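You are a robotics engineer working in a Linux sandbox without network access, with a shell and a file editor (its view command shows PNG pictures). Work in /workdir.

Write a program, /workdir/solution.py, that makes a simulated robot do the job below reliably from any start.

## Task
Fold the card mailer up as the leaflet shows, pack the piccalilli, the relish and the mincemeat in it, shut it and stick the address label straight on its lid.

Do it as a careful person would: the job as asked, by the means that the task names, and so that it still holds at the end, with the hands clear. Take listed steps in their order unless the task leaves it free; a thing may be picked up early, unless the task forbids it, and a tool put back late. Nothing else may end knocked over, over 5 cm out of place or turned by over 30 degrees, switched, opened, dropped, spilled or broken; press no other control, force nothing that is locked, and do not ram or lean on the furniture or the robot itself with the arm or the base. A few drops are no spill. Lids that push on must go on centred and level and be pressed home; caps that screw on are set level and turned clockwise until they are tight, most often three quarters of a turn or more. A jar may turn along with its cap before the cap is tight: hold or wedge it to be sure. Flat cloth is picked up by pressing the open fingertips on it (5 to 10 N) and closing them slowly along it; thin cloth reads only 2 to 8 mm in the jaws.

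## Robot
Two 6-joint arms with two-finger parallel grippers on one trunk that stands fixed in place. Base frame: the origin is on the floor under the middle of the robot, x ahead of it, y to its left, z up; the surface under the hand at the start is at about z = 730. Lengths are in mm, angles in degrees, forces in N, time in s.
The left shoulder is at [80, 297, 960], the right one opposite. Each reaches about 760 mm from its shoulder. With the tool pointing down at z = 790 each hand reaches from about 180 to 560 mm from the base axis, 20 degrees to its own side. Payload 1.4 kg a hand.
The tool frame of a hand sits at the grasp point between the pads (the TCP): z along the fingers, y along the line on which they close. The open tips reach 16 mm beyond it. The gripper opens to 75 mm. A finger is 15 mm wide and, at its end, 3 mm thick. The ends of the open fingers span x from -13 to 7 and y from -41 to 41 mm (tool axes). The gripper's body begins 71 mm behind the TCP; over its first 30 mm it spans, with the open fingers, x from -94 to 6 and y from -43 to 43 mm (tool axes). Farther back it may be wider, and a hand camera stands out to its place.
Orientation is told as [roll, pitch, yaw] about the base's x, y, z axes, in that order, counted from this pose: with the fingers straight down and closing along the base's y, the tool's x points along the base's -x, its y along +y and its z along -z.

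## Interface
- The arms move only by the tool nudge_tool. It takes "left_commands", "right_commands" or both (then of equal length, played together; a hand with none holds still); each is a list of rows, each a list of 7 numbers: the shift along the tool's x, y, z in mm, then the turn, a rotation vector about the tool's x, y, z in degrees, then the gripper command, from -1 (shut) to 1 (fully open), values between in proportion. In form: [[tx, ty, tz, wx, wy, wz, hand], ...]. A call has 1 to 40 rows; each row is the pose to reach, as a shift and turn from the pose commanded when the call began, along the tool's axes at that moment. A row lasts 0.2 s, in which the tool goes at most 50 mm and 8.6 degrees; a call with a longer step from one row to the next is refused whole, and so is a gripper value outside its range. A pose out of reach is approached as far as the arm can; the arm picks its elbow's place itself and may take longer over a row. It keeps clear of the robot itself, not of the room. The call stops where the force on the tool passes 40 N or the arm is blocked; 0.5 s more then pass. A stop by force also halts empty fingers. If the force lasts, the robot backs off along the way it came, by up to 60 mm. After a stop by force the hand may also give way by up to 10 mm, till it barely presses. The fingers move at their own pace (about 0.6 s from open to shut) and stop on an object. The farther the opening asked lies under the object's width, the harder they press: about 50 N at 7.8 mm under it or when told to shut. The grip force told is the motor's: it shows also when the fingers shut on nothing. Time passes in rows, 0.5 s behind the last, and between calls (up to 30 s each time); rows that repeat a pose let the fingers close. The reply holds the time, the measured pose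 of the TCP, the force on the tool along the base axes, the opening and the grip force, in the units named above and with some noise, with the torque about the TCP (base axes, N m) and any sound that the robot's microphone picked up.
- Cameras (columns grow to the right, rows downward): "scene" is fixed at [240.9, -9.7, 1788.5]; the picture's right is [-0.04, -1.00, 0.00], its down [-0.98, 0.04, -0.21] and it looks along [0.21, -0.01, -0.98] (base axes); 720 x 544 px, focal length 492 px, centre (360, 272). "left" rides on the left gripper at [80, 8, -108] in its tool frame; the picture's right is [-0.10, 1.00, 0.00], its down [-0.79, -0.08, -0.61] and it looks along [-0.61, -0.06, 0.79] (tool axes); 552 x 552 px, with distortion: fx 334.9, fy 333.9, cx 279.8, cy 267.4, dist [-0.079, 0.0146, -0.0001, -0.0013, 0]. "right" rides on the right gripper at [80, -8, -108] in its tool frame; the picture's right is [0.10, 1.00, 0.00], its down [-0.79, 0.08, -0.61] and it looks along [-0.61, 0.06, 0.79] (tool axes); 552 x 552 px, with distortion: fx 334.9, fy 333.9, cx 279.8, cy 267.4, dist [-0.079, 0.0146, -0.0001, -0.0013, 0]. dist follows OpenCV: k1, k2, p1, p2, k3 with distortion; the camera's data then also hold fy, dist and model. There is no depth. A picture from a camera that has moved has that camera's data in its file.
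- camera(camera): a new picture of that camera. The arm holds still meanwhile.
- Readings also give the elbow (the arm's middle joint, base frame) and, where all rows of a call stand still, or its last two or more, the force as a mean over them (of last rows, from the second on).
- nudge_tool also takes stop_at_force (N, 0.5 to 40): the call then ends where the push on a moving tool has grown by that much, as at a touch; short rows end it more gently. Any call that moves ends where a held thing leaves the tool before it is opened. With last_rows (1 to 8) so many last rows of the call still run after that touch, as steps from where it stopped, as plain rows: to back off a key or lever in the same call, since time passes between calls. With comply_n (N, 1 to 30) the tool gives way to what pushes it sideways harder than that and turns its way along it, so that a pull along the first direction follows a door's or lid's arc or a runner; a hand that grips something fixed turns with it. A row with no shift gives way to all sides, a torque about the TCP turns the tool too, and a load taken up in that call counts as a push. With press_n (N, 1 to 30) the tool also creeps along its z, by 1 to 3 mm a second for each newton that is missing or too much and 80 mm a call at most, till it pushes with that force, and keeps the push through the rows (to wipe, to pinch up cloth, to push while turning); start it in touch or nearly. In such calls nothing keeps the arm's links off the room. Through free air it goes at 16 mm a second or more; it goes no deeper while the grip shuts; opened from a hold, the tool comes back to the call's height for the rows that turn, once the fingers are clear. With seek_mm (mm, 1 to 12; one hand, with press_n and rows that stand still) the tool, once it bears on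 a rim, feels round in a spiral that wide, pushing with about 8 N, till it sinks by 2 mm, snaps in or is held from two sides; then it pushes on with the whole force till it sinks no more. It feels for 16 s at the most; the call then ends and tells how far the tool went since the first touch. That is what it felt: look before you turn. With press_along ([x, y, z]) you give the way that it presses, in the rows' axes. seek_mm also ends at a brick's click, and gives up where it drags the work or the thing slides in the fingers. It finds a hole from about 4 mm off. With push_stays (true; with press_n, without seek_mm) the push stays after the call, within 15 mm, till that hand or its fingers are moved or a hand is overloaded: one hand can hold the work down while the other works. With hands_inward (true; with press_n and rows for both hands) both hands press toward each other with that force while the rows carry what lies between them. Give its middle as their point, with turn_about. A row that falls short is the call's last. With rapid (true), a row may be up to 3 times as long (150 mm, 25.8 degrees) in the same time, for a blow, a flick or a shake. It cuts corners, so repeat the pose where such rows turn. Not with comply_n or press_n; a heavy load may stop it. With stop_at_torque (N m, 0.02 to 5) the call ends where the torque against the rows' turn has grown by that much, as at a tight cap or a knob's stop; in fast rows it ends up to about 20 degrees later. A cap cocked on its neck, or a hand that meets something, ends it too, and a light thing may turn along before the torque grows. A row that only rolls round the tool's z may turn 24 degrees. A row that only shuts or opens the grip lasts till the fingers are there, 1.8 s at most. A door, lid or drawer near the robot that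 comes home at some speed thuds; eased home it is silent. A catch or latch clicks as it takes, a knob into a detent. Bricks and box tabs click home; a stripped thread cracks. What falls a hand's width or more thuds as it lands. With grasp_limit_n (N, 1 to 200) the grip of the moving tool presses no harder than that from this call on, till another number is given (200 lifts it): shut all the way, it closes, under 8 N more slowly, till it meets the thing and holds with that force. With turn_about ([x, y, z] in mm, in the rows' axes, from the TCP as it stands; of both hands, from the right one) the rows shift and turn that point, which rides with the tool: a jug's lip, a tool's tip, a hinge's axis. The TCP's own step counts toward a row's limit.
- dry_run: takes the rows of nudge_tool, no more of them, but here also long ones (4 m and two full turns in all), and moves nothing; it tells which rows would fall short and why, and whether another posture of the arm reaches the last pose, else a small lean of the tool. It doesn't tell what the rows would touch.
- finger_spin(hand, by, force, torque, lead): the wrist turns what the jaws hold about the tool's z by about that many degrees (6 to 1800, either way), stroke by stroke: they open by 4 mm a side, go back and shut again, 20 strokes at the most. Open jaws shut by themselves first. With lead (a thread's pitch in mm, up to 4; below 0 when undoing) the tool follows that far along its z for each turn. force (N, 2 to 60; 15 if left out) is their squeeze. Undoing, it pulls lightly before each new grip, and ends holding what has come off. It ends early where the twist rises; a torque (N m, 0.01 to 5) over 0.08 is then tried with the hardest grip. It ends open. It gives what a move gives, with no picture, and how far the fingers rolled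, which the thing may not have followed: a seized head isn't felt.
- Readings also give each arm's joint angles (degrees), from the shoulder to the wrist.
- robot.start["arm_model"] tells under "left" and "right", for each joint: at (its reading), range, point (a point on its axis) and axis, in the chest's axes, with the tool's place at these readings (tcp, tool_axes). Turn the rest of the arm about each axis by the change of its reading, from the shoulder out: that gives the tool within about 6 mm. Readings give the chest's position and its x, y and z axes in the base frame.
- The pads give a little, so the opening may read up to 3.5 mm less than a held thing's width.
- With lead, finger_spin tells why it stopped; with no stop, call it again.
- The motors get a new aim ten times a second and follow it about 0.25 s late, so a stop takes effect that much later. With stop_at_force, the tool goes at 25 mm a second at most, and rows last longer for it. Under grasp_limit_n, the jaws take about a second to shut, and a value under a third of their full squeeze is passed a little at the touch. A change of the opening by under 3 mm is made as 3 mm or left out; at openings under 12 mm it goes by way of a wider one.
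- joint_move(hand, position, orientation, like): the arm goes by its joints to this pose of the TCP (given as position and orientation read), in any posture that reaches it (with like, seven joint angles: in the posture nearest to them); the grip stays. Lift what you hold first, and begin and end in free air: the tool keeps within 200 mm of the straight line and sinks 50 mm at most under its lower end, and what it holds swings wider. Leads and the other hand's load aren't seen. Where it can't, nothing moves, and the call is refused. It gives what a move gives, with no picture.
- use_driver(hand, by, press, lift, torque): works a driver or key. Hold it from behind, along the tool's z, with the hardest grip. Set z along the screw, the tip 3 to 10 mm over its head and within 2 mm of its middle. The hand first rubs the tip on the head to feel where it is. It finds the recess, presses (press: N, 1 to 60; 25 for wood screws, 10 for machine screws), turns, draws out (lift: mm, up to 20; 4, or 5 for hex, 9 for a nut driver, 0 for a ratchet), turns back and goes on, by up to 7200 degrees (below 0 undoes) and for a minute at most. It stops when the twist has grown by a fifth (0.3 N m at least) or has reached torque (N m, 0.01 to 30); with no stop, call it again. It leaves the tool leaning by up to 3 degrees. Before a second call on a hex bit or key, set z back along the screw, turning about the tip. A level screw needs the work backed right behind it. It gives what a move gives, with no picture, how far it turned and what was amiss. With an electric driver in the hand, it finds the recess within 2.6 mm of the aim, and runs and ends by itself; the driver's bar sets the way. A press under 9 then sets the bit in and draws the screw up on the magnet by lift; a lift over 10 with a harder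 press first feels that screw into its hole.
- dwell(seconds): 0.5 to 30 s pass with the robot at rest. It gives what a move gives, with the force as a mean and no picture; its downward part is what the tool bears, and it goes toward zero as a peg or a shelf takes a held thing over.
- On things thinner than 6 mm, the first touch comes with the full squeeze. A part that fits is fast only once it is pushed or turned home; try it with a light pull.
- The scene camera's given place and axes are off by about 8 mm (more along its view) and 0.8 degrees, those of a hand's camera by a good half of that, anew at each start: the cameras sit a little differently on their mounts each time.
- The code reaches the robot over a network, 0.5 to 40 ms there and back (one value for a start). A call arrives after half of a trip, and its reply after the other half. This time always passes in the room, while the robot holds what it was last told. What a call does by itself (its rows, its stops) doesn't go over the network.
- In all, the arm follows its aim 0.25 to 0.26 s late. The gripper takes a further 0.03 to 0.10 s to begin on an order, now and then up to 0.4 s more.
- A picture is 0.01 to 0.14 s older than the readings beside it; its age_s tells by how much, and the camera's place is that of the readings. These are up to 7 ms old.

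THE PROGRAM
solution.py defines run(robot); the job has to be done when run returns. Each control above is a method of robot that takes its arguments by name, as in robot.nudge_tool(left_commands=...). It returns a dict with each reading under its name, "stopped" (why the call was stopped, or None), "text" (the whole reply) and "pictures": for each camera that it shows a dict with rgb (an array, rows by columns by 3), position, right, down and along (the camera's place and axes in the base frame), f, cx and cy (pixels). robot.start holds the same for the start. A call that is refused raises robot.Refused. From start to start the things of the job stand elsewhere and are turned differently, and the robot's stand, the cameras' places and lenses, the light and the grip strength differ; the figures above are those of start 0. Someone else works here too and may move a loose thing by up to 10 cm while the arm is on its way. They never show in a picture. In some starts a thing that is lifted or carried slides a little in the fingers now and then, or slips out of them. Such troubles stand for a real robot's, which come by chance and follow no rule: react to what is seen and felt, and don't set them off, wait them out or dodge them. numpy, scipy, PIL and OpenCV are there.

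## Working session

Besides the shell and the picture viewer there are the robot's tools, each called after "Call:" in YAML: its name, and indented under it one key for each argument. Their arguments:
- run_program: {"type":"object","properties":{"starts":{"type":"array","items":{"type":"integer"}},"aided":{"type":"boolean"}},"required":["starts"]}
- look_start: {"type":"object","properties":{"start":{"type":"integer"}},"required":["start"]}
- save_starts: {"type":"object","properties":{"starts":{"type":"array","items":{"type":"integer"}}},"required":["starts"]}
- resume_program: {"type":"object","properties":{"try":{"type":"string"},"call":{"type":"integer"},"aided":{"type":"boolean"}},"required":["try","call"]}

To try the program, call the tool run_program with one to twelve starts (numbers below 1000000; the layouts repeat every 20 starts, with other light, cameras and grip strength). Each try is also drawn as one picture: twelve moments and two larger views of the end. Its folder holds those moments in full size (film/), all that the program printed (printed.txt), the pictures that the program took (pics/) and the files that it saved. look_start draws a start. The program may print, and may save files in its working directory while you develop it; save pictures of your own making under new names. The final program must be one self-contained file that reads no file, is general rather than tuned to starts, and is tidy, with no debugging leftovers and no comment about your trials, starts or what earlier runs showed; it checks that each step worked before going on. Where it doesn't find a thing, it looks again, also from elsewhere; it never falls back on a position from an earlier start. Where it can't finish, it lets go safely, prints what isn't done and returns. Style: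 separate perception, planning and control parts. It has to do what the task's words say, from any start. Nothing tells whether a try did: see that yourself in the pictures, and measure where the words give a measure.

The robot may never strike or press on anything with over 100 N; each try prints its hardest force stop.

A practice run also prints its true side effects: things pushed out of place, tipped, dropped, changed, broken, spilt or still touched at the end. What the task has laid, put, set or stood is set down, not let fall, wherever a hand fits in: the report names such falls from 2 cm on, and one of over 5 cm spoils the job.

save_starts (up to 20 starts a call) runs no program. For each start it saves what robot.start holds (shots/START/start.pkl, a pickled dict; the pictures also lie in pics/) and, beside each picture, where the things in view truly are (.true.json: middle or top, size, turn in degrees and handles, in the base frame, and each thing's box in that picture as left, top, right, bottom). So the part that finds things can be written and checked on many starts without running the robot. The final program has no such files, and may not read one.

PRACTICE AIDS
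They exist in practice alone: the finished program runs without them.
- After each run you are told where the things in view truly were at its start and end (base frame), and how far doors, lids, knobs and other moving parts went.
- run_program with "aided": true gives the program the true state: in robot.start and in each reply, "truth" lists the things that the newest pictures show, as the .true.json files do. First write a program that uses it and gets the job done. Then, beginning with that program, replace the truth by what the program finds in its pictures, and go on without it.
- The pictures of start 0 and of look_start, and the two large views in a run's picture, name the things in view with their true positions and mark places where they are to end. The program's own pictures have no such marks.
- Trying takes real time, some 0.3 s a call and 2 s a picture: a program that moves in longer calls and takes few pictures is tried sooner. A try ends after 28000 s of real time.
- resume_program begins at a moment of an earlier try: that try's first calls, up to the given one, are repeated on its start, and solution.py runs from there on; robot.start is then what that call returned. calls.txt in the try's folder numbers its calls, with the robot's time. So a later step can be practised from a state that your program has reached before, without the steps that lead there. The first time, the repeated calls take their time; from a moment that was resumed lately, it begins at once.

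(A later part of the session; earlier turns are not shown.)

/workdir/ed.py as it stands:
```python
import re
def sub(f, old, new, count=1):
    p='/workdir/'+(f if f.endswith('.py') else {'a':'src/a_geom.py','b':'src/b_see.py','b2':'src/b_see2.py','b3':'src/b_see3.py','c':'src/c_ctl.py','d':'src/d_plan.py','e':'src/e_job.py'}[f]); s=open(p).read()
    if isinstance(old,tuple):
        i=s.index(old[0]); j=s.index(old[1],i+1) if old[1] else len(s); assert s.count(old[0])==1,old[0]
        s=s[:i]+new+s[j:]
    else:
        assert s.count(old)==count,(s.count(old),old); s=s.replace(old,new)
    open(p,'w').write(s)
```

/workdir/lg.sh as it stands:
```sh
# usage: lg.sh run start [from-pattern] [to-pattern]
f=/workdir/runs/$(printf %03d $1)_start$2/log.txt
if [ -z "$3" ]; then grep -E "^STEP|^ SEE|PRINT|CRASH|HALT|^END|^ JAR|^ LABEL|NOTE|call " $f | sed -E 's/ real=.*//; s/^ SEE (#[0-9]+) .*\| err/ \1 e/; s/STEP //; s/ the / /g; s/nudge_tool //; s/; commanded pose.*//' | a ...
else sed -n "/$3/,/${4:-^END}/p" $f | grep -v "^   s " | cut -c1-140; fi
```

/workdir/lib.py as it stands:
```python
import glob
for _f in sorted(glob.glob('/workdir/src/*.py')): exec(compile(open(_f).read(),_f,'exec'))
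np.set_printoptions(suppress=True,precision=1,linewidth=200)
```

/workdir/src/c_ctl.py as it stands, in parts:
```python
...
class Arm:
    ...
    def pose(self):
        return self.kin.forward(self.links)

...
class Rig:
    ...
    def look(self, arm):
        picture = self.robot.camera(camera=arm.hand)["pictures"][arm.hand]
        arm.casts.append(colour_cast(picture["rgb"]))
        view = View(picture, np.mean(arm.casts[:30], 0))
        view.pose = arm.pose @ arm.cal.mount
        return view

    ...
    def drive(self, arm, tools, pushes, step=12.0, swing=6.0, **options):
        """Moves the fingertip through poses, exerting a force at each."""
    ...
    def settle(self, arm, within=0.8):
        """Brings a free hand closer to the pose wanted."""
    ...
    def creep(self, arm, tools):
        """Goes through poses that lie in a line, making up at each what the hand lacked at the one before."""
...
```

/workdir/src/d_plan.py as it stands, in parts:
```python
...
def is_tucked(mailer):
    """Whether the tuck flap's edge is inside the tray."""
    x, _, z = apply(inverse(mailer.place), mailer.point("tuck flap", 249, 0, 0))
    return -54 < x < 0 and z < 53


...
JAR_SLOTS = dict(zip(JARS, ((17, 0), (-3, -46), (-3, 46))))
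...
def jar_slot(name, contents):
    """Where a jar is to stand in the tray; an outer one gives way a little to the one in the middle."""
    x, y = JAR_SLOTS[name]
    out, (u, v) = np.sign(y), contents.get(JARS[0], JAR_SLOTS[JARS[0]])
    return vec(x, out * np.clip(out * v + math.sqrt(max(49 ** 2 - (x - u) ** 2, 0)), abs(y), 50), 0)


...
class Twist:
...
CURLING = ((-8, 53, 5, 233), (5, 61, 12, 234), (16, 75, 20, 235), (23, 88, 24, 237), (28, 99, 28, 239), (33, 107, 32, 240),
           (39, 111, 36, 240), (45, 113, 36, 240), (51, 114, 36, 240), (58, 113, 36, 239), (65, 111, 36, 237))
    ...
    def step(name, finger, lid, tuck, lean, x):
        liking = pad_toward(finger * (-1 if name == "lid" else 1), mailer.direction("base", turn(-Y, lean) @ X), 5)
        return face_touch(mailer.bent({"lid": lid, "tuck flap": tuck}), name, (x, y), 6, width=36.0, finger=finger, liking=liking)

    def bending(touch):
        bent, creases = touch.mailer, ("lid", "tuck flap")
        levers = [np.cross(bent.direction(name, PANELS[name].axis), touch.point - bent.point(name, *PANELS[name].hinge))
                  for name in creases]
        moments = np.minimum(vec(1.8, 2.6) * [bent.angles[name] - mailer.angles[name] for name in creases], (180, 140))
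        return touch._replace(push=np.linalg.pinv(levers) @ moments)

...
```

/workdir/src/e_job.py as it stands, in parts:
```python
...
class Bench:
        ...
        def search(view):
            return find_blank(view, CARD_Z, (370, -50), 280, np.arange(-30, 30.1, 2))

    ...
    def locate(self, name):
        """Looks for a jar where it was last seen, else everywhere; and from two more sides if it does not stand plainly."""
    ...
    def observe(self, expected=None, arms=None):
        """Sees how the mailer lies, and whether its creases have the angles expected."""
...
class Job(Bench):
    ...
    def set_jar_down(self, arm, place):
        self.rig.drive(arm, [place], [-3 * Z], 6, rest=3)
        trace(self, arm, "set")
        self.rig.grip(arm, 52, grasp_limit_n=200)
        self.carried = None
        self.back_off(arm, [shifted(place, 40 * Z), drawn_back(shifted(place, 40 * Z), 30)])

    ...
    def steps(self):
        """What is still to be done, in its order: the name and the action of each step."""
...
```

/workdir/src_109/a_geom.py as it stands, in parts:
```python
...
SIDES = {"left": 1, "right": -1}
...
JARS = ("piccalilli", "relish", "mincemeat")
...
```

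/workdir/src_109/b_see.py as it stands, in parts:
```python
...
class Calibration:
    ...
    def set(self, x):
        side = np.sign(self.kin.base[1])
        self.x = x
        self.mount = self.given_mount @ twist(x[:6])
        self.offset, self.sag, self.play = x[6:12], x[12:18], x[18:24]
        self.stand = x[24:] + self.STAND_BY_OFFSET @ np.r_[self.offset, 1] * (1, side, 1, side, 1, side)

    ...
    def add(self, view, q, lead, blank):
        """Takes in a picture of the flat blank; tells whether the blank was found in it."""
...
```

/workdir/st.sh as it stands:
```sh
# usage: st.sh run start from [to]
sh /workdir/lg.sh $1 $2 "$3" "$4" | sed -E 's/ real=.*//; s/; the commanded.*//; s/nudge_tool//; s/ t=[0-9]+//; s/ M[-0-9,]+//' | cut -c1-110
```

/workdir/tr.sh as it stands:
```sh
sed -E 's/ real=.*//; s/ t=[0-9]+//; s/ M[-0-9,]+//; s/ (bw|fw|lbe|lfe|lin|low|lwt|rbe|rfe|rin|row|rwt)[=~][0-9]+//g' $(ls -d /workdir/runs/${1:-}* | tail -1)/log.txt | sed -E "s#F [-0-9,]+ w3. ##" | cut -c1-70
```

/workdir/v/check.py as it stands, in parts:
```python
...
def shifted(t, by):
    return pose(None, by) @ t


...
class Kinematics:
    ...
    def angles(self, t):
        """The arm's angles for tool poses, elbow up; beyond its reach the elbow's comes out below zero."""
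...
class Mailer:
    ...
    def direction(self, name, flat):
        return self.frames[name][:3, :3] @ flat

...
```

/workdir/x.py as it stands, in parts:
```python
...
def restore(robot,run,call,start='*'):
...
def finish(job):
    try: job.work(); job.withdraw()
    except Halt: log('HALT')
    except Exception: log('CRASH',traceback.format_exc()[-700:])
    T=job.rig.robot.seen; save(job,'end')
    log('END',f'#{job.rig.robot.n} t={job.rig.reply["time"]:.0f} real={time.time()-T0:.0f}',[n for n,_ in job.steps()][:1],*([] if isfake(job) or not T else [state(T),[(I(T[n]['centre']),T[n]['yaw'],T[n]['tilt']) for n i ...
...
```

```bash
cd /workdir; for s in 347 358; do echo == $s; sh st.sh 112 $s "STEP fold the left wing" | grep -v "^   plan" | head -75; done
```

```text
== 347
STEP fold the left wing #450
  took r -49,-47,21 m 2,1,2 F 0,0,-1 w2 fw=90
  carry r -49,-38,22 m 2,10,3 F 0,-2,1 w2 y-89 t2
  carry r -49,-38,23 m 2,10,4 F 0,-2,-13 w2 t1
 SEE #458 y-88 t1 bw=89 fw=89 lfe=89 lid=-22 rbe=89 rfe=89 rin=95 row=90 rwt=84 | err -3,-1,-1 rwt~90 rin~90
  gripped l 68,106,111 m 0,1,-1 F 0,0,-1 w2 y-88 t0 fw=89 llw=16
  twisted l 54,68,117 m 2,0,0 F 0,0,0 w2 y-89 bw=90 llw=114 lid=-21 tf=-4
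  off l 50,108,155 m 2,-1,-4 F -1,1,1 w30 llw=56 tf=-2
  set l 72,39,107 m 3,-1,0 F 1,0,0 w22 llw=159 lid=-24
  off l 73,117,144 m 4,0,-1 F -1,1,1 w75 bw=90 llw=91 lid=-23
 SEE #485 y-89 t0 fw=91 llw=91 low=90 lwt=91 lid=-23 rfe=89 rin=95 row=90 rwt=84 | err -2,0,0 rwt~90 rin~90
STEP fold the right wing #485
  took l -51,36,21 m 1,0,2 F 0,-1,-1 w2 fw=90
  carry l -52,29,22 m 0,-7,3 F 0,2,1 w2 y-91 t1
  carry l -51,29,22 m 0,-7,3 F 0,2,-13 w2 t0
 SEE #493 y-92 t0 bw=90 fw=90 lbe=89 lfe=89 lin=89 llw=91 low=90 lwt=91 lid=-23 rfe=89 | err -1,0,0 
  gripped r 69,-105,111 m 0,0,0 F 0,0,0 w2 y-92 rlw=16
  twisted r 52,-67,119 m -1,1,1 F 0,0,0 w2 rlw=113
  off r 46,-111,154 m 2,2,-2 F 0,0,1 w30 rlw=56
  set r 71,-38,113 m 1,2,7 F 1,1,-2 w22 lid=-24 rlw=155
  off r 78,-116,149 m 5,-2,-2 F -1,0,0 w75 lid=-23 rlw=89
 SEE #521 y-91 t0 fw=91 lfe=89 lin=89 llw=91 low=90 lwt=91 lid=-23 rlw=89 row=90 rwt=84 | err -1,0,0 rwt~90
STEP fold the tuck flap #521
  hold l 19,93,54 m -1,2,1 F 0,0,-15 w0 y-91 fw=91
  gripped r 90,-36,169 m -4,-1,1 F 1,0,0 w2 lid=-19 tf=11
  twisted r 93,-36,139 m 0,-1,5 F 2,1,-1 w2 bw=88 lid=-36 tf=105
  off r 80,-62,191 m 2,2,-1 F -1,-1,1 w30 bw=89 lid=-22 tf=51
 SEE #538 y-91 t0 lin=89 llw=91 low=90 lwt=91 lid=-22 rin=95 rlw=89 row=90 rwt=84 tf=51 | err -1,-1,0 rlw~85 r
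STEP shut the lid #538
  hold l -2,93,53 m -2,2,0 F 0,-1,-17 w0 lbe=90 lfe=90
   down r -2,-19,93 m 8,1,15 F 0,8,-17 w35 llw=90 tf=124
   down r 2,-16,91 m 14,3,20 F -3,7,-15 w35 
   down r 4,-16,90 m 17,4,26 F -3,8,-16 w35 
   down r 3,-16,90 m 24,4,32 F -4,8,-17 w38 tf=113
  set r -1,-16,85 m 20,4,27 F -3,8,-24 w39 tf=112
 SEE #570 y-91 t0 fw=91 lfe=90 llw=91 lwt=91 lid=33 rfe=89 rin=95 rlw=89 row=90 rwt=84 tf=72 | err -1,0,-1 rwt
STEP open the lid again #570
  hold l -26,92,54 m -1,1,1 F 0,0,-18 w0 bw=91 fw=90 llw=91 lid=33 tf=72
  set r 132,-75,120 m 0,0,2 F 2,1,-2 w60 
 SEE #589 y-91 t0 lin=89 llw=91 low=90 lwt=90 lid=-25 rin=95 rlw=88 row=90 rwt=84 tf=58 | err 0,-1,0 rlw~84 rw
STEP shut the lid #589
  hold l 18,91,54 m -2,0,1 F 1,-1,-17 w0 bw=90 lwt=90 lid=-25
   down r -44,-33,45 m -34,-13,-32 F -2,0,0 w36 fw=89
   down r -47,-35,42 m -35,-15,-29 F -2,-1,0 w36 
   down r -48,-35,39 m -35,-15,-25 F -1,0,0 w36 
   down r -47,-31,39 m -26,-10,-18 F 0,0,1 w36 
  set r -48,-43,23 m -27,-23,-35 F -1,-1,-4 w36 
 SEE #621 y-94 t0 fw=89 lfe=89 llw=91 lwt=90 rfe=89 rin=95 rlw=83 row=90 rwt=84 tf=60 | err -1,0,0 rwt~90 rin~
STEP shut the lid #621
  hold l 22,91,55 m 2,0,2 F 0,0,-17 w0 y-94 bw=90 lbe=89 lfe=89 tf=60
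   down r -3,-17,90 m 7,2,16 F -2,2,-17 w37 llw=90 tf=116
   down r -3,-17,91 m 9,2,23 F 0,4,-21 w36 tf=109
   call 642  stopped in row 4 (right hand): the held thing left the tool
   down r -4,-18,91 m 10,1,29 F 2,3,-17 w36 lbe=89 lfe=89 llw=89 tf=102
   down r -2,-18,92 m 18,0,35 F 1,6,-19 w36 llw=88 tf=96
  set r -4,-19,86 m 16,0,30 F 1,5,-25 w36 tf=95
 SEE #656 y-94 t0 fw=89 lfe=89 llw=89 lwt=90 lid=33 rfe=89 rin=95 rlw=88 row=90 rwt=84 tf=75 | err -1,0,-1 rlw
STEP open the lid again #656
  hold l -26,92,54 m -1,1,1 F 0,0,-18 w0 fw=90 lbe=90 lfe=90 llw=89 lid=33 tf=75
  set r 131,-75,120 m 1,0,3 F 3,2,-2 w60 
 SEE #675 y-94 t0 fw=89 lfe=89 llw=89 low=90 lwt=90 lid=-24 rin=95 rlw=88 row=90 rwt=84 tf=59 | err 0,-1,0 rwt
STEP shut the lid #675
  hold l -27,92,53 m -2,1,0 F 0,0,-17 w0 bw=90 lid=-24
   down r -16,-20,71 m -7,0,-6 F -5,0,-3 w35 fw=87
   down r -14,-24,63 m -3,-3,-8 F -5,0,-1 w35 
   down r -13,-24,55 m 0,-4,-9 F -5,0,0 w35 lid=-3
   down r -13,-25,47 m 7,-6,-10 F -4,0,0 w35 bw=89
  set r -14,-26,43 m 7,-7,-14 F -3,0,-8 w36 bw=88 fw=86
 SEE #707 y-94 t0 fw=89 lfe=89 llw=91 lwt=90 lid=-3 rfe=89 rin=95 rlw=81 row=90 rwt=84 tf=62 | err -1,0,-1 rwt
STEP shut the lid #707
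HALT
END #707
== 358
STEP fold the left wing #446
  took r -52,-45,20 m -1,3,1 F 0,0,1 w2 fw=90
  carry r -52,-42,21 m 0,6,2 F 0,-2,2 w2 y-89 t1
  carry r -51,-43,21 m 1,5,2 F 0,-1,-13 w2 t0
 SEE #454 y-89 t0 bw=89 fw=90 lfe=89 lin=88 rbe=89 rfe=89 rin=88 row=90 rwt=91 | err -2,-1,0 
  gripped l 75,105,107 m 0,0,-2 F 0,0,-1 w2 bw=90 llw=16
  twisted l 61,70,115 m 2,2,-2 F -1,0,0 w2 llw=114
  off l 56,113,152 m 3,0,-5 F -1,1,1 w30 llw=55
  set l 73,41,95 m -2,1,-9 F 1,0,1 w22 llw=158 lid=-31
  off l 85,117,147 m 6,0,4 F -1,0,0 w75 bw=90 llw=89 lid=-29
 SEE #481 y-89 t0 fw=91 lfe=89 lin=88 llw=89 low=90 lwt=91 lid=-30 row=90 rwt=91 | err 1,2,0 
STEP fold the right wing #481
  took l -51,34,22 m 0,-2,3 F 0,0,0 w2
  carry l -51,28,23 m 1,-8,4 F 0,2,1 w2 y-91 t1
  carry l -50,30,23 m 2,-6,4 F 0,1,-13 w2 y-92 t0
 SEE #489 y-92 t0 bw=90 fw=90 lbe=89 lfe=89 lin=88 llw=89 low=90 lwt=91 lid=-29 rfe=89 rin=88 | err -2,2,0 
  gripped r 76,-105,108 m 0,0,-1 F 0,0,0 w2 lid=-30 rlw=16
  twisted r 64,-68,116 m 3,0,-1 F -1,0,0 w2 y-91 bw=91 lid=-29 rlw=114
  off r 54,-114,153 m 4,1,-1 F -1,-1,1 w30 bw=90 fw=89 rlw=56
  set r 75,-41,105 m -1,-1,1 F 1,-1,1 w22 lid=-30 rlw=154
  off r 88,-118,143 m 6,-2,1 F -1,0,0 w75 rlw=90
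 SEE #517 y-91 t0 lin=88 llw=89 low=90 lwt=91 lid=-30 rin=88 rlw=90 row=90 rwt=91 | err 0,0,0 
STEP fold the tuck flap #517
  hold l 21,96,54 m 1,5,1 F 0,-1,-15 w0 fw=91
  gripped r 103,0,173 m -4,0,11 F 1,1,-1 w2 lbe=90 lfe=90 lid=-26 tf=12
  twisted r 92,-4,137 m -1,-4,3 F 4,3,-1 w2 t1 bw=88 lid=-44 tf=112
  off r 95,-34,182 m 5,0,-2 F -1,-1,1 w30 t0 bw=89 lbe=89 lfe=89 lid=-29 tf=56
 SEE #534 y-91 t0 fw=91 llw=89 low=90 lwt=91 lid=-29 rfe=89 rin=88 rlw=90 row=90 rwt=91 tf=56 | err 0,-1,0 
STEP shut the lid #534
  hold l -29,98,51 m -4,6,-2 F 0,-1,-16 w0 lbe=90 lfe=90
   down r 14,-14,106 m 24,5,29 F -4,10,-20 w37 tf=131
   down r 19,-10,101 m 31,9,30 F -9,6,-15 w37 tf=132
   down r 21,-7,96 m 35,12,32 F -8,6,-15 w37 tf=134
   down r 21,-7,95 m 41,12,38 F -9,7,-16 w38 tf=132
  set r 21,-7,93 m 42,12,35 F -8,7,-24 w38 
   call 559  stopped in row 10 (right hand): the held thing left the tool
 SEE #568 y-93 t0 fw=91 lfe=89 llw=89 lwt=91 lid=18 rfe=89 rin=88 rlw=90 row=90 rwt=91 tf=79 | err 0,2,0 
STEP open the lid again #568
  hold l -30,95,52 m -5,4,-1 F 2,0,-18 w0 y-93 fw=90 lid=18 tf=79
  set r 128,-73,119 m -1,2,2 F 2,1,-3 w60 
 SEE #587 y-93 t0 fw=91 llw=89 low=90 lwt=91 lid=-26 rfe=89 rin=88 rlw=88 row=90 rwt=91 tf=68 | err 0,1,0 rlw~
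STEP shut the lid #587
  hold l -2,92,54 m -2,1,1 F 0,-1,-18 w0 bw=90 lid=-26
   down r -14,-25,71 m -5,-4,-6 F -4,2,-5 w35 fw=89
   down r -47,-36,41 m -36,-14,-30 F -1,0,-1 w36 
   down r -48,-36,39 m -36,-14,-25 F 0,0,-1 w36 
   down r -42,-32,38 m -22,-11,-20 F -1,0,-1 w36 
  set r -47,-44,21 m -28,-22,-36 F -1,0,-4 w36
 SEE #619 y-93 t0 fw=89 lfe=89 llw=89 low=90 lwt=91 rfe=89 rin=88 rlw=88 row=90 rwt=91 tf=79 | err 0,1,0 lid~-
STEP shut the lid #619
  hold l 21,91,55 m 1,-1,2 F 0,0,-16 w0 lbe=89 lfe=89 lid=-22
   down r -42,-29,49 m -32,-8,-25 F -1,0,0 w36 
   down r -46,-39,37 m -35,-18,-31 F -1,0,2 w36 
   down r -45,-42,34 m -32,-20,-28 F -1,0,2 w36 
   down r -40,-39,37 m -20,-18,-19 F 0,1,-1 w36 
  set r -47,-50,21 m -28,-28,-36 F 0,0,-5 w36 
 SEE #649 y-93 t0 fw=89 lfe=89 llw=89 low=90 lwt=91 rfe=89 rin=88 rlw=88 row=90 rwt=91 tf=79 | err 0,1,0 rlw~8
STEP shut the lid #649
  hold l 20,92,55 m 0,0,2 F 0,0,-17 w0 bw=90 lbe=89
   down r -15,-25,67 m -5,-5,-7 F -4,0,-4 w35 fw=87
   down r -11,-27,59 m 1,-7,-9 F -4,0,-3 w35 
   down r -10,-27,52 m 3,-7,-10 F -4,0,-1 w35 fw=88
   down r -11,-31,44 m 9,-12,-13 F -4,0,-1 w35 
  set r -10,-32,43 m 10,-13,-14 F -3,0,-9 w36 lbe=89
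 SEE #681 y-94 t0 fw=89 lfe=89 llw=89 low=90 lwt=91 rfe=89 rin=88 rlw=88 row=90 rwt=91 tf=79 | err 0,1,0 rlw~8
STEP shut the lid #681
HALT
END #681
```

```bash
cd /workdir && f(){ sed -n "/STEP shut the lid #$2/,/ SEE/p" runs/112_start$1/log.txt | sed -E 's/ t=[0-9]+//; s/ M[-0-9,]+//; s/ (lbe|lfe|rfe|rbe|lin|rin|lwt|rwt|low|row)=[0-9]+//g' | grep -v -E "down|set r|SEE" | cut -c1-100; }; f 347 538; f 347 589; f 358 534; f 358 587; echo OK; f 345 ""; f 346 ""
```

```text
STEP shut the lid #538 real=1678 cpu=80
   plan l 27 |87/22/-65 |90/30/82 85/41/103
  hold l -2,93,53 m -2,2,0 F 0,-1,-17 w0
   s r 81,-19,175 m 0,3,6 F 0,0,0 w36 
   s r 48,-21,166 m 3,-2,-6 F 0,0,1 w36 bw=91 lid=-9 tf=62
   s r 13,-24,163 m -3,-3,-2 F -1,0,0 w36 lid=6
   s r -10,-24,150 m -1,0,1 F 0,0,-1 w36 lid=17 tf=70
   s r -19,-25,136 m 3,-1,3 F 1,1,-2 w36 lid=23 tf=85
   s r -27,-25,123 m 1,0,3 F 2,1,-3 w36 lid=30 tf=96
   s r -32,-24,110 m -2,0,2 F 3,1,-5 w36 lid=38 tf=104
   s r -37,-25,92 m -4,-1,-5 F 3,0,-3 w36 lid=44 tf=111
   s r -27,-24,93 m 10,1,6 F 2,0,-3 w36 lid=37 tf=124
   s r -33,-23,84 m 7,1,6 F 2,1,-5 w36 lid=44 tf=123
   s r -33,-22,74 m 10,0,7 F 1,2,-5 w35 bw=92 lid=50 tf=128
   s r -35,-21,67 m 10,1,9 F 1,2,-5 w35 lid=56 tf=127
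STEP shut the lid #589 real=1852 cpu=86
   plan l 27 |86/28/-47 |91/30/83 85/41/103
  hold l 18,91,54 m -2,0,1 F 1,-1,-17 w0 bw=90 lid=-25
   s r 85,-19,161 m 2,-1,-5 F 0,0,1 w36 fw=91 rlw=88 tf=62
   s r 45,-17,179 m -1,2,6 F 0,0,1 w36 lid=-18 tf=68
   s r 16,-22,163 m 0,-4,-3 F 0,0,1 w36 lid=-17 tf=73
   s r -5,-22,150 m 4,0,1 F -1,0,0 w36 bw=91 lid=-9 tf=85
   s r -21,-23,136 m 0,-1,2 F 0,1,-2 w36 tf=98
   s r -22,-22,123 m 5,1,3 F 0,1,-2 w36 lid=3 tf=113
   s r -26,-22,113 m 5,0,5 F 1,1,-4 w36 lid=8 tf=123
   s r -36,-21,96 m -2,1,-1 F 1,1,-3 w36 lid=16 tf=132
   s r -38,-26,78 m -1,-5,-9 F -1,-1,1 w36 lid=4 tf=79
   s r -42,-31,71 m -2,-5,-6 F -2,-2,4 w36 fw=90 lid=3
   s r -40,-27,73 m 3,1,6 F 0,0,1 w36 tf=75
   s r -42,-26,61 m 3,1,4 F 0,0,0 w36 
STEP shut the lid #534 real=1660 cpu=75
   plan l 29 |-95/28/-48 |90/40/84 84/41/102
  hold l -29,98,51 m -4,6,-2 F 0,-1,-16 w0
   s r 90,-14,169 m -3,5,5 F 0,-1,-1 w36 
   s r 52,-16,167 m 6,-2,-6 F -1,0,1 w36 bw=91 lid=-11 tf=63
   s r 12,-21,164 m -4,-5,-3 F 0,0,0 w36 lid=6
   s r -10,-20,149 m -1,1,-1 F 0,0,-1 w36 lid=18 tf=71
   s r -20,-20,135 m 1,0,1 F 1,1,-2 w36 lid=25 tf=85
   s r -26,-20,122 m 1,-1,3 F 2,1,-4 w36 lid=31 tf=97
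   s r -32,-21,109 m -1,0,1 F 4,2,-5 w36 lid=39 tf=105
   s r -32,-20,100 m 2,0,3 F 3,1,-4 w36 lid=40 tf=115
   s r -31,-19,92 m 7,1,5 F 3,1,-5 w36 tf=120
   s r -29,-17,87 m 11,2,9 F 3,2,-6 w36 lid=42 tf=126
   s r -25,-15,83 m 18,1,16 F 2,3,-8 w36 tf=131
   s r -21,-12,81 m 25,3,23 F 0,6,-11 w37 tf=134
   call 559 nudge_tool stopped in row 10 (right hand): the held thing left the tool; the commanded p
STEP shut the lid #587 real=1833 cpu=81
   plan l 28 |85/22/-68 |88/30/80 82/41/101
  hold l -2,92,54 m -2,1,1 F 0,-1,-18 w0 bw=90 lid=-26
   s r 82,-19,161 m 0,-1,-3 F 0,0,1 w36 bw=89 rlw=88 tf=71
   s r 45,-11,183 m -1,8,10 F 0,0,1 w36 lid=-25
   s r 14,-18,160 m -2,-6,-6 F 0,0,1 w36 bw=90 lid=-20 tf=80
   s r -6,-18,149 m 2,0,0 F -1,0,0 w36 bw=91 lid=-11 tf=90
   s r -17,-23,132 m 4,-5,-2 F 0,0,0 w36 lid=-10 tf=110
   s r -35,-29,112 m -8,-6,-8 F 0,0,0 w36 fw=91 lid=-21 tf=79
   s r -27,-29,108 m 3,-1,1 F 1,0,0 w36 
   s r -31,-28,99 m 3,0,2 F 0,-1,1 w36 
   s r -34,-28,90 m 3,0,3 F 0,0,0 w36 fw=90
   s r -39,-28,77 m 1,-1,0 F 0,0,0 w36 
   s r -39,-28,70 m 3,0,3 F 0,0,0 w36 
   s r -42,-27,60 m 3,1,2 F 0,0,0 w36 
OK
STEP shut the lid #513 real=1645 cpu=77
   plan l 27 |89/20/-91 |90/30/82 84/41/103
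  hold l -28,92,52 m -3,0,-1 F 0,0,-17 w0
   s r 81,-18,163 m -1,0,-6 F 0,0,2 w36 lid=-21 tf=54
   s r 50,-16,172 m 4,2,-1 F -1,-1,2 w36 bw=91 lid=-10
   s r 15,-21,168 m 0,-5,2 F 0,0,0 w36 lid=4 tf=59
   s r -13,-22,151 m -4,-1,0 F 1,0,-2 w36 lid=17 tf=71
   s r -17,-22,138 m 4,-1,4 F 1,1,-3 w36 lid=21 tf=88
   s r -27,-22,122 m 1,0,3 F 2,1,-4 w36 fw=91 lid=29 tf=99
   s r -32,-23,108 m -1,-1,0 F 3,1,-4 w36 lid=38 tf=106
   s r -37,-22,99 m -3,1,2 F 5,2,-6 w36 lid=44 tf=109
   s r -32,-21,88 m 5,1,1 F 3,1,-4 w36 lid=43 tf=122
   s r -31,-22,84 m 9,-1,7 F 3,1,-4 w36 lid=45 tf=124
   s r -35,-20,74 m 8,1,7 F 3,3,-7 w36 lid=52 tf=125
   s r -42,-20,60 m 3,0,2 F 3,3,-8 w36 fw=90 lid=66 tf=119
   call 533 nudge_tool stopped in row 6 (right hand): the held thing left the tool; the commanded po
STEP shut the lid #504 real=1607 cpu=76
   plan l 27 |86/28/-48 |90/30/82 85/41/103
  hold l 15,91,54 m -5,-1,1 F 1,-1,-18 w0
   s r 83,-19,166 m -1,1,-2 F 0,0,1 w36 lid=-22 tf=51
   s r 50,-17,174 m 4,1,0 F -1,-1,1 w36 bw=91 lid=-10 tf=52
   s r 14,-19,167 m -2,-3,1 F 0,0,0 w36 lid=5 tf=59
   s r -11,-20,148 m -2,0,-1 F 1,0,-1 w36 lid=17 tf=73
   s r -18,-20,137 m 3,0,4 F 1,0,-3 w36 lid=22 tf=85
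   s r -26,-21,122 m 2,-1,2 F 2,0,-3 w36 lid=30 tf=96
   s r -34,-20,108 m -3,1,1 F 3,1,-4 w36 lid=38 tf=101
   s r -37,-20,97 m -3,1,0 F 5,1,-5 w36 lid=45 tf=108
   s r -32,-19,90 m 5,0,3 F 4,1,-5 w36 lid=43 tf=119
   s r -30,-19,84 m 10,0,7 F 3,2,-5 w36 lid=45 tf=123
   s r -39,-19,69 m 3,0,1 F 2,1,-5 w36 lid=58 tf=118
   s r -43,-19,60 m 2,0,2 F 3,2,-6 w36 lid=66 tf=113
   call 524 nudge_tool stopped in row 5 (right hand): the held thing left the tool; the commanded po
```

```bash
cd /workdir && cat > t.py <<'EOF'
import glob,re
for d in sorted(glob.glob('runs/112_*')+glob.glob('runs/109_*')+glob.glob('runs/102_*')):
    txt=open(d+'/log.txt').read()
    if 'STEP shut the lid' not in txt: continue
    a,b=txt.split('STEP shut the lid',1); st={}
    for k,v in re.findall(r'(\w+)=(-?\d+)',a): st[k]=int(v)
    out=f"{d[5:8]} {d[-3:]} n={txt.count('STEP shut')} llw{st['llw']} rlw{st['rlw']} lwt{st.get('lwt')} rwt{st.get('rwt')} lid{st['lid']} tf{st['tf']} "
    out+=re.search(r'plan l \d+ \|\S+ \|(\S+)',b)[1]+' '
    rows=[l for l in b.split(' SEE')[0].split('\n') if l.startswith('   s ')]
    for i,l in enumerate(rows):
        for k,v in re.findall(r'(\w+)=(-?\d+)',l): st[k]=int(v)
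        y=re.search(r' r -?\d+,(-?\d+)',l)[1]
        if i>=6: out+=f" {st['lid']}/{st['tf']}({y})"
    print(out)
EOF
python t.py; grep JAR runs/112_start358/log.txt | tail -3;  grep JAR runs/112_start347/log.txt | tail -3
```

```text
102 305 n=2 llw92 rlw91 lwt91 rwt90 lid-24 tf50 89/30/81  81/76(-23)
102 306 n=1 llw90 rlw92 lwt92 rwt83 lid-22 tf49 90/30/82  78/107(-24)
102 307 n=1 llw92 rlw91 lwt91 rwt86 lid-23 tf50 90/30/82  79/110(-24)
102 311 n=2 llw91 rlw90 lwt91 rwt85 lid-27 tf49 90/40/84  76/84(-22)
102 312 n=1 llw91 rlw89 lwt90 rwt85 lid-25 tf49 89/30/81  76/112(-19)
102 315 n=4 llw92 rlw92 lwt90 rwt85 lid-26 tf52 91/40/84  76/84(-18)
102 317 n=2 llw91 rlw91 lwt91 rwt83 lid-22 tf49 90/30/82  81/76(-25)
102 318 n=3 llw89 rlw88 lwt90 rwt90 lid-25 tf51 90/40/84  76/85(-20)
102 319 n=1 llw91 rlw92 lwt92 rwt86 lid-22 tf51 90/30/82  77/106(-25)
102 320 n=1 llw91 rlw89 lwt91 rwt88 lid-25 tf53 90/30/82  79/106(-23)
102 321 n=1 llw90 rlw92 lwt92 rwt86 lid-24 tf51 90/30/82  78/110(-20)
109 316 n=1 llw90 rlw91 lwt91 rwt87 lid-24 tf47 90/30/82  37/102(-24) 33/116(-22) 37/122(-21) 45/125(-20) 56/122(-20) 70/114(-20)
109 321 n=1 llw94 rlw91 lwt92 rwt87 lid-22 tf50 90/30/82  35/106(-22) 34/115(-20) 38/123(-19) 48/121(-18) 64/112(-18) 69/111(-18)
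109 322 n=1 llw93 rlw91 lwt91 rwt83 lid-22 tf50 90/30/82  34/105(-24) 37/115(-23) 39/122(-22) 48/122(-20) 59/118(-21) 71/112(-21)
109 323 n=1 llw90 rlw90 lwt91 rwt83 lid-21 tf49 90/30/82  36/102(-23) 37/113(-21) 41/117(-20) 51/117(-18) 61/114(-18) 71/108(-19)
109 324 n=1 llw90 rlw89 lwt90 rwt87 lid-22 tf50 90/30/82  34/104(-24) 37/116(-22) 40/122(-21) 46/123(-21) 60/117(-20) 71/111(-21)
109 328 n=1 llw92 rlw90 lwt91 rwt82 lid-26 tf50 90/40/84  38/102(-24) 38/115(-24) 40/121(-23) 47/122(-23) 60/119(-22) 69/114(-22)
109 329 n=1 llw91 rlw90 lwt91 rwt90 lid-23 tf50 90/30/82  34/106(-22) 35/113(-20) 38/122(-18) 47/121(-18) 65/112(-18) 69/111(-17)
109 333 n=1 llw91 rlw91 lwt82 rwt87 lid-22 tf51 90/30/82  36/105(-22) 43/112(-23) 41/122(-22) 43/127(-21) 52/126(-21) 64/120(-22)
109 334 n=1 llw91 rlw91 lwt92 rwt90 lid-23 tf50 90/30/82  32/107(-20) 34/118(-18) 39/122(-18) 50/121(-16) 61/117(-17) 70/113(-18)
109 340 n=1 llw94 rlw91 lwt92 rwt90 lid-25 tf51 90/30/82  33/107(-25) 38/113(-23) 41/120(-23) 49/120(-21) 58/119(-21) 68/114(-21)
112 345 n=1 llw89 rlw93 lwt92 rwt84 lid-23 tf50 90/30/82  38/106(-23) 44/109(-22) 43/122(-21) 45/124(-22) 52/125(-20) 66/119(-20)
112 346 n=1 llw93 rlw91 lwt90 rwt88 lid-23 tf50 90/30/82  38/101(-20) 45/108(-20) 43/119(-19) 45/123(-19) 58/118(-19) 66/113(-19)
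112 347 n=5 llw91 rlw89 lwt91 rwt84 lid-22 tf51 90/30/82  38/104(-24) 44/111(-25) 37/124(-24) 44/123(-23) 50/128(-22) 56/127(-21)
112 350 n=1 llw92 rlw90 lwt92 rwt88 lid-25 tf48 91/40/85  36/104(-21) 43/110(-21) 40/123(-20) 46/122(-21) 54/121(-19) 70/112(-21)
112 351 n=1 llw92 rlw91 lwt92 rwt83 lid-26 tf51 91/40/84  43/98(-22) 50/104(-22) 49/113(-22) 55/116(-22) 58/116(-22) 63/115(-23)
112 352 n=1 llw90 rlw90 lwt89 rwt82 lid-26 tf52 90/30/82  34/107(-21) 44/110(-21) 46/112(-20) 47/120(-19) 53/122(-19) 65/116(-18)
112 354 n=1 llw92 rlw90 lwt91 rwt83 lid-22 tf50 90/30/82  39/104(-21) 46/110(-20) 42/122(-20) 44/127(-19) 49/126(-18) 62/122(-19)
112 355 n=1 llw90 rlw93 lwt91 rwt80 lid-27 tf50 90/40/84  40/102(-19) 50/107(-19) 53/117(-19) 54/121(-19) 56/121(-19) 60/122(-20)
112 356 n=1 llw89 rlw91 lwt90 rwt91 lid-24 tf51 90/30/82  34/108(-26) 36/119(-27) 40/121(-26) 44/124(-24) 52/126(-25) 65/120(-24)
112 357 n=1 llw91 rlw93 lwt90 rwt87 lid-25 tf52 90/30/82  31/112(-23) 36/116(-22) 38/124(-20) 54/118(-20) 56/117(-21) 68/112(-21)
112 358 n=5 llw89 rlw90 lwt91 rwt91 lid-29 tf56 90/40/84  39/105(-21) 40/115(-20) 40/120(-19) 42/126(-17) 42/131(-15) 42/134(-12)
112 359 n=1 llw93 rlw92 lwt91 rwt85 lid-23 tf49 90/30/82  36/104(-21) 42/113(-22) 40/122(-20) 47/122(-20) 54/121(-20) 69/113(-20)
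 JAR #443 minc in -4,51  fit 8 err 0,-2,0 
 JAR #443 reli in -6,-43  fit 1 err 0,0,0 
 JAR #443 picc in 14,4  fit 1 err 0,2,0 
 JAR #446 minc in -3,55  fit 5 err -1,-3,0 
 JAR #446 reli in -4,-45  fit 1 err 0,-1,0 
 JAR #446 picc in 16,4  fit 2 err -1,0,0 
```

```bash
cd /workdir && for d in runs/112_* runs/109_*; do echo -n "${d##*start} "; sed -n '/STEP fold the tuck/,/STEP stick/p' $d/log.txt | grep -E "plan l|hold l" | head -4 | sed -E 's/ +plan l [0-9]+ \|([^ ]+) .*/\1/; s/ +hold t=[0-9]+ l ([^ ]+ m [^ ]+) .*/\1/' | tr '\n' ' '; sed -n '/STEP fold the tuck/,/STEP stick/p' $d/log.txt | grep -E " hold " | head -2 | sed -E 's/ +hold t=[0-9]+ l ([^ ]+ m [^ ]+) .*/\1/' | tr '\n' ' '; grep "JAR.* in " $d/log.txt | tail -3 | sed -E 's/ JAR #[0-9]+ (.)... in ([^ ]+) .*err ([-0-9]+,[-0-9]+).*/\1 \2(\3)/' | tr '\n' ' '; echo; done; grep -n "^THICK" src/a_geom.py
```

```text
345 -92/14/-47 89/20/-91 -27,91,53 m -2,0,0 -28,92,52 m -3,0,-1 m -5,49(-1,-2) r -4,-41(-1,0) p 16,6(-2,1) 
346 90/14/-135 86/28/-48 0,93,54 m 0,1,1 15,91,54 m -5,-1,1 m -7,47(-1,-6) r -5,-41(0,1) p 14,6(0,0) 
347 89/10/-91 87/22/-65 89/10/-91 86/28/-47 19,93,54 m -1,2,1 -2,93,53 m -2,2,0 m -3,55(-1,-3) r -4,-45(0,-1) p 16,4(-1,0) 
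350 90/10/-90 88/22/-65 19,95,53 m -1,4,0 -3,94,52 m -3,3,-1 r -4,-40(-1,0) p 15,5(0,0) m -5,54(0,0) 
351 89/10/-91 87/22/-65 17,96,51 m -3,5,-2 -49,132,3 m -49,41,-50 m -3,50(0,-3) r -5,-44(0,-2) p 15,1(-1,-2) 
352 89/10/-91 89/20/-91 21,96,52 m 1,5,-1 -27,92,53 m -2,0,0 m -5,50(-1,-1) r -7,-43(-1,0) p 11,5(-2,0) 
354 89/10/-91 89/20/-91 18,92,55 m -2,0,2 -29,91,54 m -4,0,1 m -5,50(-2,-4) r -8,-42(-2,0) p 13,5(-3,-2) 
355 90/14/-136 85/28/-48 21,90,53 m 1,-1,0 16,92,52 m -4,0,-1 m -5,49(-1,-2) r -5,-43(0,0) p 14,3(-2,-2) 
356 89/10/-91 89/20/-91 22,95,54 m 2,3,1 -26,92,54 m -1,1,1 m -4,49(1,0) r -5,-43(0,1) p 13,3(0,1) 
357 89/10/-91 87/22/-65 20,94,54 m 0,2,1 -3,94,53 m -3,3,0 m -5,48(0,-2) r -3,-45(2,0) p 16,2(0,-1) 
358 89/14/-136 -95/28/-48 -96/31/-23 85/22/-68 21,96,54 m 1,5,1 -29,98,51 m -4,6,-2 m -4,51(0,-2) r -6,-43(0,0) p 14,4(0,2) 
359 90/14/-136 87/22/-65 0,93,52 m 0,2,-1 -4,92,51 m -4,1,-2 m -1,50(-1,-1) r -5,-43(0,1) p 13,5(0,1) 
316 89/10/-91 88/14/-46 17,92,55 m -3,1,2 -30,93,53 m -5,1,0 m -3,47(0,-2) r -2,-44(0,0) p 22,2(-1,0) 
321 88/10/-92 88/14/-47 18,92,53 m -2,1,0 -29,92,53 m -4,1,0 m -7,46(-1,-2) r -4,-44(0,-2) p 21,5(1,-1) 
322 89/10/-91 88/14/-47 18,93,54 m -1,1,1 -31,93,52 m -6,2,-1 m -4,46(0,-2) r -5,-45(-1,-1) p 16,2(-1,-1) 
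323 89/10/-91 88/14/-47 18,93,52 m -2,2,-1 -29,93,53 m -4,2,0 m -3,49(2,3) r -4,-42(2,0) p 21,5(1,1) 
324 -92/14/-47 88/14/-47 -28,91,53 m -3,0,0 -30,92,53 m -5,1,0 m -3,46(0,-2) r -2,-44(1,-2) p 18,2(1,-1) 
328 90/14/-136 88/14/-46 1,92,53 m 1,1,0 -30,91,52 m -5,0,-1 m -6,46(-1,-3) r -6,-43(0,0) p 13,3(-1,0) 
329 90/14/-136 88/14/-46 -1,92,53 m -1,0,0 -31,92,52 m -6,1,-1 m -3,47(-1,-4) r -5,-46(0,-1) p 14,0(0,-2) 
330 p 14,3(35,54) p 32,3(2,-2) r 30,-45(0,0) 
333 -92/14/-47 87/22/-66 -28,91,52 m -3,0,-1 -4,90,51 m -4,-2,-2 m -3,46(0,-4) r -2,-44(0,0) p 16,4(-1,0) 
334 89/10/-91 88/14/-46 19,94,55 m -1,2,2 -27,94,54 m -2,3,1 m -4,47(-2,-4) r -5,-42(-1,2) p 19,3(-2,1) 
336 
340 89/14/-136 88/14/-47 -1,93,54 m -1,2,1 -31,94,53 m -6,2,0 m 0,46(0,-3) r -3,-43(1,-1) p 16,2(0,0) 
207:THICK = 3.0
```

```bash
cd /workdir && cp -r src src_112 && cat > t2.py <<'EOF'
from ed import sub
sub('d','''JAR_SLOTS = dict(zip(JARS, ((17, 0), (-3, -46), (-3, 46))))''','''JAR_SLOTS = dict(zip(JARS, ((18, 0), (-2, -43), (-2, 43))))
JAR_SHORTFALL = 3.5''')
sub('d','''    """Where a jar is to stand in the tray; an outer one gives way a little to the one in the middle."""''',
'''    """Where a jar is lowered into the tray: an outer one well clear of the one in the middle."""''')
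sub('d','''-12 < x < 35 and abs(y) < 56 and''','''-12 < x < 35 and abs(y) < 51 and''')
sub('d','''SIDES[side] * 91.5, 53)''','''SIDES[side] * 90.5, 53)''')
sub('d','''    start = mailer.angles["lid"], mailer.angles["tuck flap"], 0, 231
    touches = [bending(step("tuck flap", finger, *values)) for values in (start, *CURLING) if not is_tucked(mailer)]
''','''    def curling(lid, tuck, lean, x):
        excess = max(rest - 52, 0)
        nearer = 0.7 * excess * np.interp(lid, (16, 33), (1, 0))
        return bending(step("tuck flap", finger, lid, max(tuck, rest + 0.2 * excess), lean, x - nearer))

    rest = mailer.angles["tuck flap"]
    touches = [curling(*values) for values in ((mailer.angles["lid"], rest, 0, 231), *CURLING) if not is_tucked(mailer)]
''')
sub('e','''        self.rig.drive(arm, [shifted(tool, 4 * Z), tool, tool], [0 * Z, -Z, -force * Z])
''','''        self.rig.drive(arm, [shifted(tool, 5 * Z)], [0 * Z])
        self.rig.settle(arm, 1.5)
        self.rig.drive(arm, [tool, tool], [-Z, -force * Z])
''')
sub('e','''width=22, rest=4)''','''width=19.5, rest=4)''')
sub('e',('''    def pack(self, name):''','''        self.locate(name)
        if name not in self.jars:'''),'''    def look_in(self, name):
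        """Looks again at a jar that counts as packed; returns whether it is."""
        self.jars[name] = self.mailer.place @ pose(None, (*self.mailer.contents[name], 0))
        self.locate(name)
        return name not in self.jars

    def pack(self, name):
        if not all(self.look_in(each) for each in self.upset & set(self.mailer.contents)):
            return
''')
sub('e','''        goal = mailer.place @ pose(None, jar_slot(name, mailer.contents))
''','''        slot = jar_slot(name, mailer.contents)
        goal = mailer.place @ pose(None, slot - arm.side * JAR_SHORTFALL * Y)
''')
sub('e','''        self.set_jar_down(arm, place)
        self.jars[name], view = goal, rig.look(arm)''','''        place = shifted(place, mailer.direction("base", Y) * (JAR_SLOTS[name][1] - slot[1]))
        rig.creep(arm, [shifted(place, 5 * Z)])
        self.set_jar_down(arm, place)
        self.jars[name], view = goal, rig.look(arm)''')
sub('e','''        self.observe({"lid": -20})
''','''        self.observe({"lid": -20})
        for name in list(self.mailer.contents):
            self.look_in(name)
''')
sub('e','''        steps += [(f"fold the {side} wing", not shut and angle[side + " lid wing"] < 80, self.fold_wing, side) for side in SIDES]
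''','''        for side in SIDES:
            least = 92 if self.tries[f"fold the {side} wing"] <= self.tries["open the lid again"] else 80
            steps.append((f"fold the {side} wing", not shut and angle[side + " lid wing"] < least, self.fold_wing, side))
''')
EOF
python t2.py; cat > solution.py <<'EOF'
import sys; sys.path.insert(0,'/workdir')
from x import *
def run(robot):
    job=restore(robot,112,568,358)
    HALT.add('stick the label on'); HALT.add(('*',3)); finish(job)
EOF
cat > t.py <<'EOF'
from x import *
job=restore(None,112,568,358); HALT.add(('*',3)); finish(job)
EOF
OMP_NUM_THREADS=1 python t.py | cut -c1-150
```

```text
STEP open the lid again #568 t=1255 real=0 cpu=1
   plan l 27 |-96/31/-23 |-20/58/80 -60/45/80
STEP fold the right wing #590 t=51 real=1 cpu=2
   plan l 0 |-90/8/-90 |76/71/97 75/76/95
STEP shut the lid #614 t=98 real=2 cpu=3
   plan l 21 |92/22/-153 |91/30/83 86/41/104
STEP stick the label on #642 t=151 real=3 cpu=4
 NOTE label [ -1.5 -18.8  53.    0.    0.    0. ]
END #668 t=244 real=5 []
```

Call:
resume_program:
  try: "112_start358"
  call: 568
  aided: true

```text
start 358: the program ran to its end; ended at 1384 s after 65 calls; force stops 0; side effects: none; picture: runs/113_start358/film.png
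truly, at the start (base frame, mm): card mailer middle [342.0, -103.0, 740.0], turned -91.0 degrees; piccalilli middle [247.0, 82.0, 758.0], turned -139.0 degrees; card mailer inside top [346.0, -103.0, 742.0], turned -91.0 degrees; relish middle [355.0, 170.0, 758.0], turned 42.0 degrees; mincemeat middle [577.0, 227.0, 758.0], turned 164.0 degrees; address label middle [454.0, -439.0, 814.0], turned -91.0 degrees; card mailer right outer wall middle [341.0, -220.0, 740.0], turned to 0.0 degrees (shut 90.0, open 0.0); card mailer right back ear middle [417.0, -213.0, 740.0], turned to 0.0 degrees (shut 90.0, open 0.0); card mailer right wall top middle [340.0, -250.0, 740.0], turned to -0.0 degrees (shut 90.0, open 0.0); card mailer right front ear middle [264.0, -212.0, 740.0], turned to -0.0 degrees (shut 90.0, open 0.0); card mailer back wall middle [420.0, -104.0, 740.0], turned to -0.0 degrees (shut 90.0, open 0.0); parcel project board middle [409.0, -104.0, 734.0], turned -91.0 degrees; card mailer front wall middle [264.0, -102.0, 740.0], turned to 0.0 degrees (shut 90.0, open 0.0); card mailer right inner wall middle [340.0, -279.0, 740.0], turned to -0.0 degrees (shut 90.0, open 0.0); card mailer right lid wing middle [496.0, -203.0, 740.0], turned to 0.0 degrees (shut 90.0, open 0.0); card mailer lid middle [496.0, -105.0, 740.0], turned to -0.0 degrees (shut 90.0, open 0.0)
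truly, at the end (base frame, mm): card mailer middle [381.0, 46.0, 740.0], turned -95.0 degrees; piccalilli middle [396.0, 46.0, 761.0], turned 20.0 degrees; card mailer inside top [385.0, 45.0, 742.0], turned -95.0 degrees; relish middle [372.0, 4.0, 761.0], turned -64.0 degrees; mincemeat middle [514.0, 232.0, 758.0], turned 79.0 degrees; address label middle [454.0, -439.0, 814.0], turned -91.0 degrees; card mailer left lid wing middle [447.0, 120.0, 847.0], turned to 89.2 degrees (shut 90.0, open 0.0); card mailer left wall top middle [389.0, 133.0, 793.0], turned to 94.1 degrees (shut 90.0, open 0.0); card mailer left outer wall middle [389.0, 136.0, 767.0], turned to 89.5 degrees (shut 90.0, open 0.0); card mailer lid middle [456.0, 39.0, 838.0], turned to -27.7 degrees (shut 90.0, open 0.0); card mailer tuck flap middle [464.0, 38.0, 899.0], turned to 69.4 degrees (shut 90.0, open 0.0); card mailer back wall middle [432.0, 41.0, 767.0], turned to 89.6 degrees (shut 90.0, open 0.0); card mailer front wall middle [330.0, 50.0, 767.0], turned to 90.4 degrees (shut 90.0, open 0.0); card mailer right lid wing middle [432.0, -40.0, 847.0], turned to 88.0 degrees (shut 90.0, open 0.0); label feeder middle [506.0, -440.0, 776.0], turned -91.0 degrees; card mailer right back ear middle [402.0, -44.0, 766.0], turned to 89.4 degrees (shut 90.0, open 0.0)
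truly, parts that move: card mailer right outer wall turns from 90 (shut) to 0 (open) degrees: 0 at the start, 0 to 90.6 on the way, 89.5 at the end; card mailer right back ear turns from 90 (shut) to 0 (open) degrees: 0 at the start, -37.8 to 166.1 on the way, 89.4 at the end; card mailer right wall top turns from 90 (shut) to 0 (open) degrees: -0 at the start, -0 to 98 on the way, 91.2 at the end; card mailer right front ear turns from 90 (shut) to 0 (open) degrees: -0 at the start, -3 to 161.9 on the way, 89.4 at the end; card mailer back wall turns from 90 (shut) to 0 (open) degrees: -0 at the start, -0 to 151.5 on the way, 89.6 at the end; card mailer front wall turns from 90 (shut) to 0 (open) degrees: 0 at the start, 0 to 136 on the way, 90.4 at the end; card mailer right inner wall turns from 90 (shut) to 0 (open) degrees: -0 at the start, -0 to 108.1 on the way, 88.1 at the end; card mailer right lid wing turns from 90 (shut) to 0 (open) degrees: 0 at the start, -1.3 to 154 on the way, 88 at the end
Could not pack the mincemeat: the mincemeat is not in the hand.
```

```bash
cd /workdir && cat > full.sh <<'EOF'
# usage: full.sh run start [from] [to]
sed -n "/${3:-STEP}/,/${4:-^END}/p" /workdir/runs/$1_start$2/log.txt | sed -E 's/ t=[0-9]+//; s/ real=.*//; s/; the comm.*//; s/ M[-0-9,]+//; s/ (lbe|lfe|rfe|rbe|lin|rin|lwt|rwt|low|row|fw|bw)=(8[2-9]|9[0-6])//g' | cut -c1-110
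EOF
sh full.sh 113 358
```

```text
STEP open the lid again #568
   plan l 27 |-96/31/-23 |-20/58/80 -60/45/80
  hold l -27,95,53 m -1,4,0 F 0,0,-17 w0 y-93 t0 llw=89 lid=18 rlw=90 tf=79
   s r -15,-74,135 m -1,1,5 F 1,1,-1 w60 rlw=102
   s r 8,-72,147 m 3,2,2 F 0,0,0 w60 lid=9 rlw=92 tf=76
   s r 26,-72,153 m -1,3,1 F 0,-1,1 w60 rlw=90 tf=72
   s r 49,-75,152 m 0,0,-2 F 1,-1,1 w60 lid=-8 rlw=89 tf=71
   s r 77,-79,154 m 3,-4,1 F 1,0,0 w60 lid=-22 tf=70
   s r 96,-76,146 m 1,-1,2 F 2,1,0 w60 lid=-32 tf=69
   s r 118,-78,134 m 4,-3,1 F 1,1,0 w60 lid=-45
   s r 127,-73,120 m -2,2,4 F 1,1,-2 w60 lid=-54
  set r 128,-73,119 m -1,2,2 F 2,1,-3 w60 lid=-55
 SEE #589 y-93 t0 llw=89 lid=-28 rlw=88 tf=69 | err 0,1,0 rlw~83
 JAR #591 minc 381,90,742  fit 1 err 1,-1,0 
 JAR #594 reli in -5,-43  fit 0 err 0,0,0 
 JAR #596 picc in 15,1  fit 2 err 0,-1,0 
STEP pack the mincemeat #596
 JAR #598 minc 381,90,742  fit 1 err 1,-1,0 
   plan l 361 |40/35/40 17/35/17
   plan l 157 |-140/0/0 -110/0/0
 JAR #601 minc 379,91,741  fit 8 err -1,-1,-1 
  gripped l -29,75,68 m -23,24,24 F 6,-2,-17 w0 lid=-28
PRINT Could not pack the mincemeat: the mincemeat is not in the hand.
 SEE #612 y-93 t0 llw=89 lid=-28 rlw=88 tf=69 | err -1,0,0 lwt~90 rlw~84
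 JAR #612 minc 357,115,739  fit 2 err -24,24,-3 
STEP pack the mincemeat #612
 JAR #614 minc 381,91,742  fit 1 err 0,-1,0 
 JAR #618 minc 381,91,742  fit 2 err 0,-1,0 
   plan l 396 |-130/0/0 -123/0/0
   plan l 152 |-130/0/0 -110/0/0
 JAR #623 minc 379,89,741  fit 6 err -2,-2,-1 
  gripped l 2,53,40 m 7,0,13 F 1,0,-8 w42
  set l 126,205,38 m -5,-2,1 F 1,1,-3 w42 y-95
 JAR #633 minc 514,231,739  fit 0 err 0,0,0 
STEP pack the mincemeat #633
HALT
END #633
```

```bash
cd /workdir && cat > t2.py <<'EOF'
from ed import sub
sub('e','''        for name in list(self.mailer.contents):
            self.look_in(name)
''','')
sub('e','least = 92 if','least = 90 if')
EOF
python t2.py
```

```text
(no output)
```

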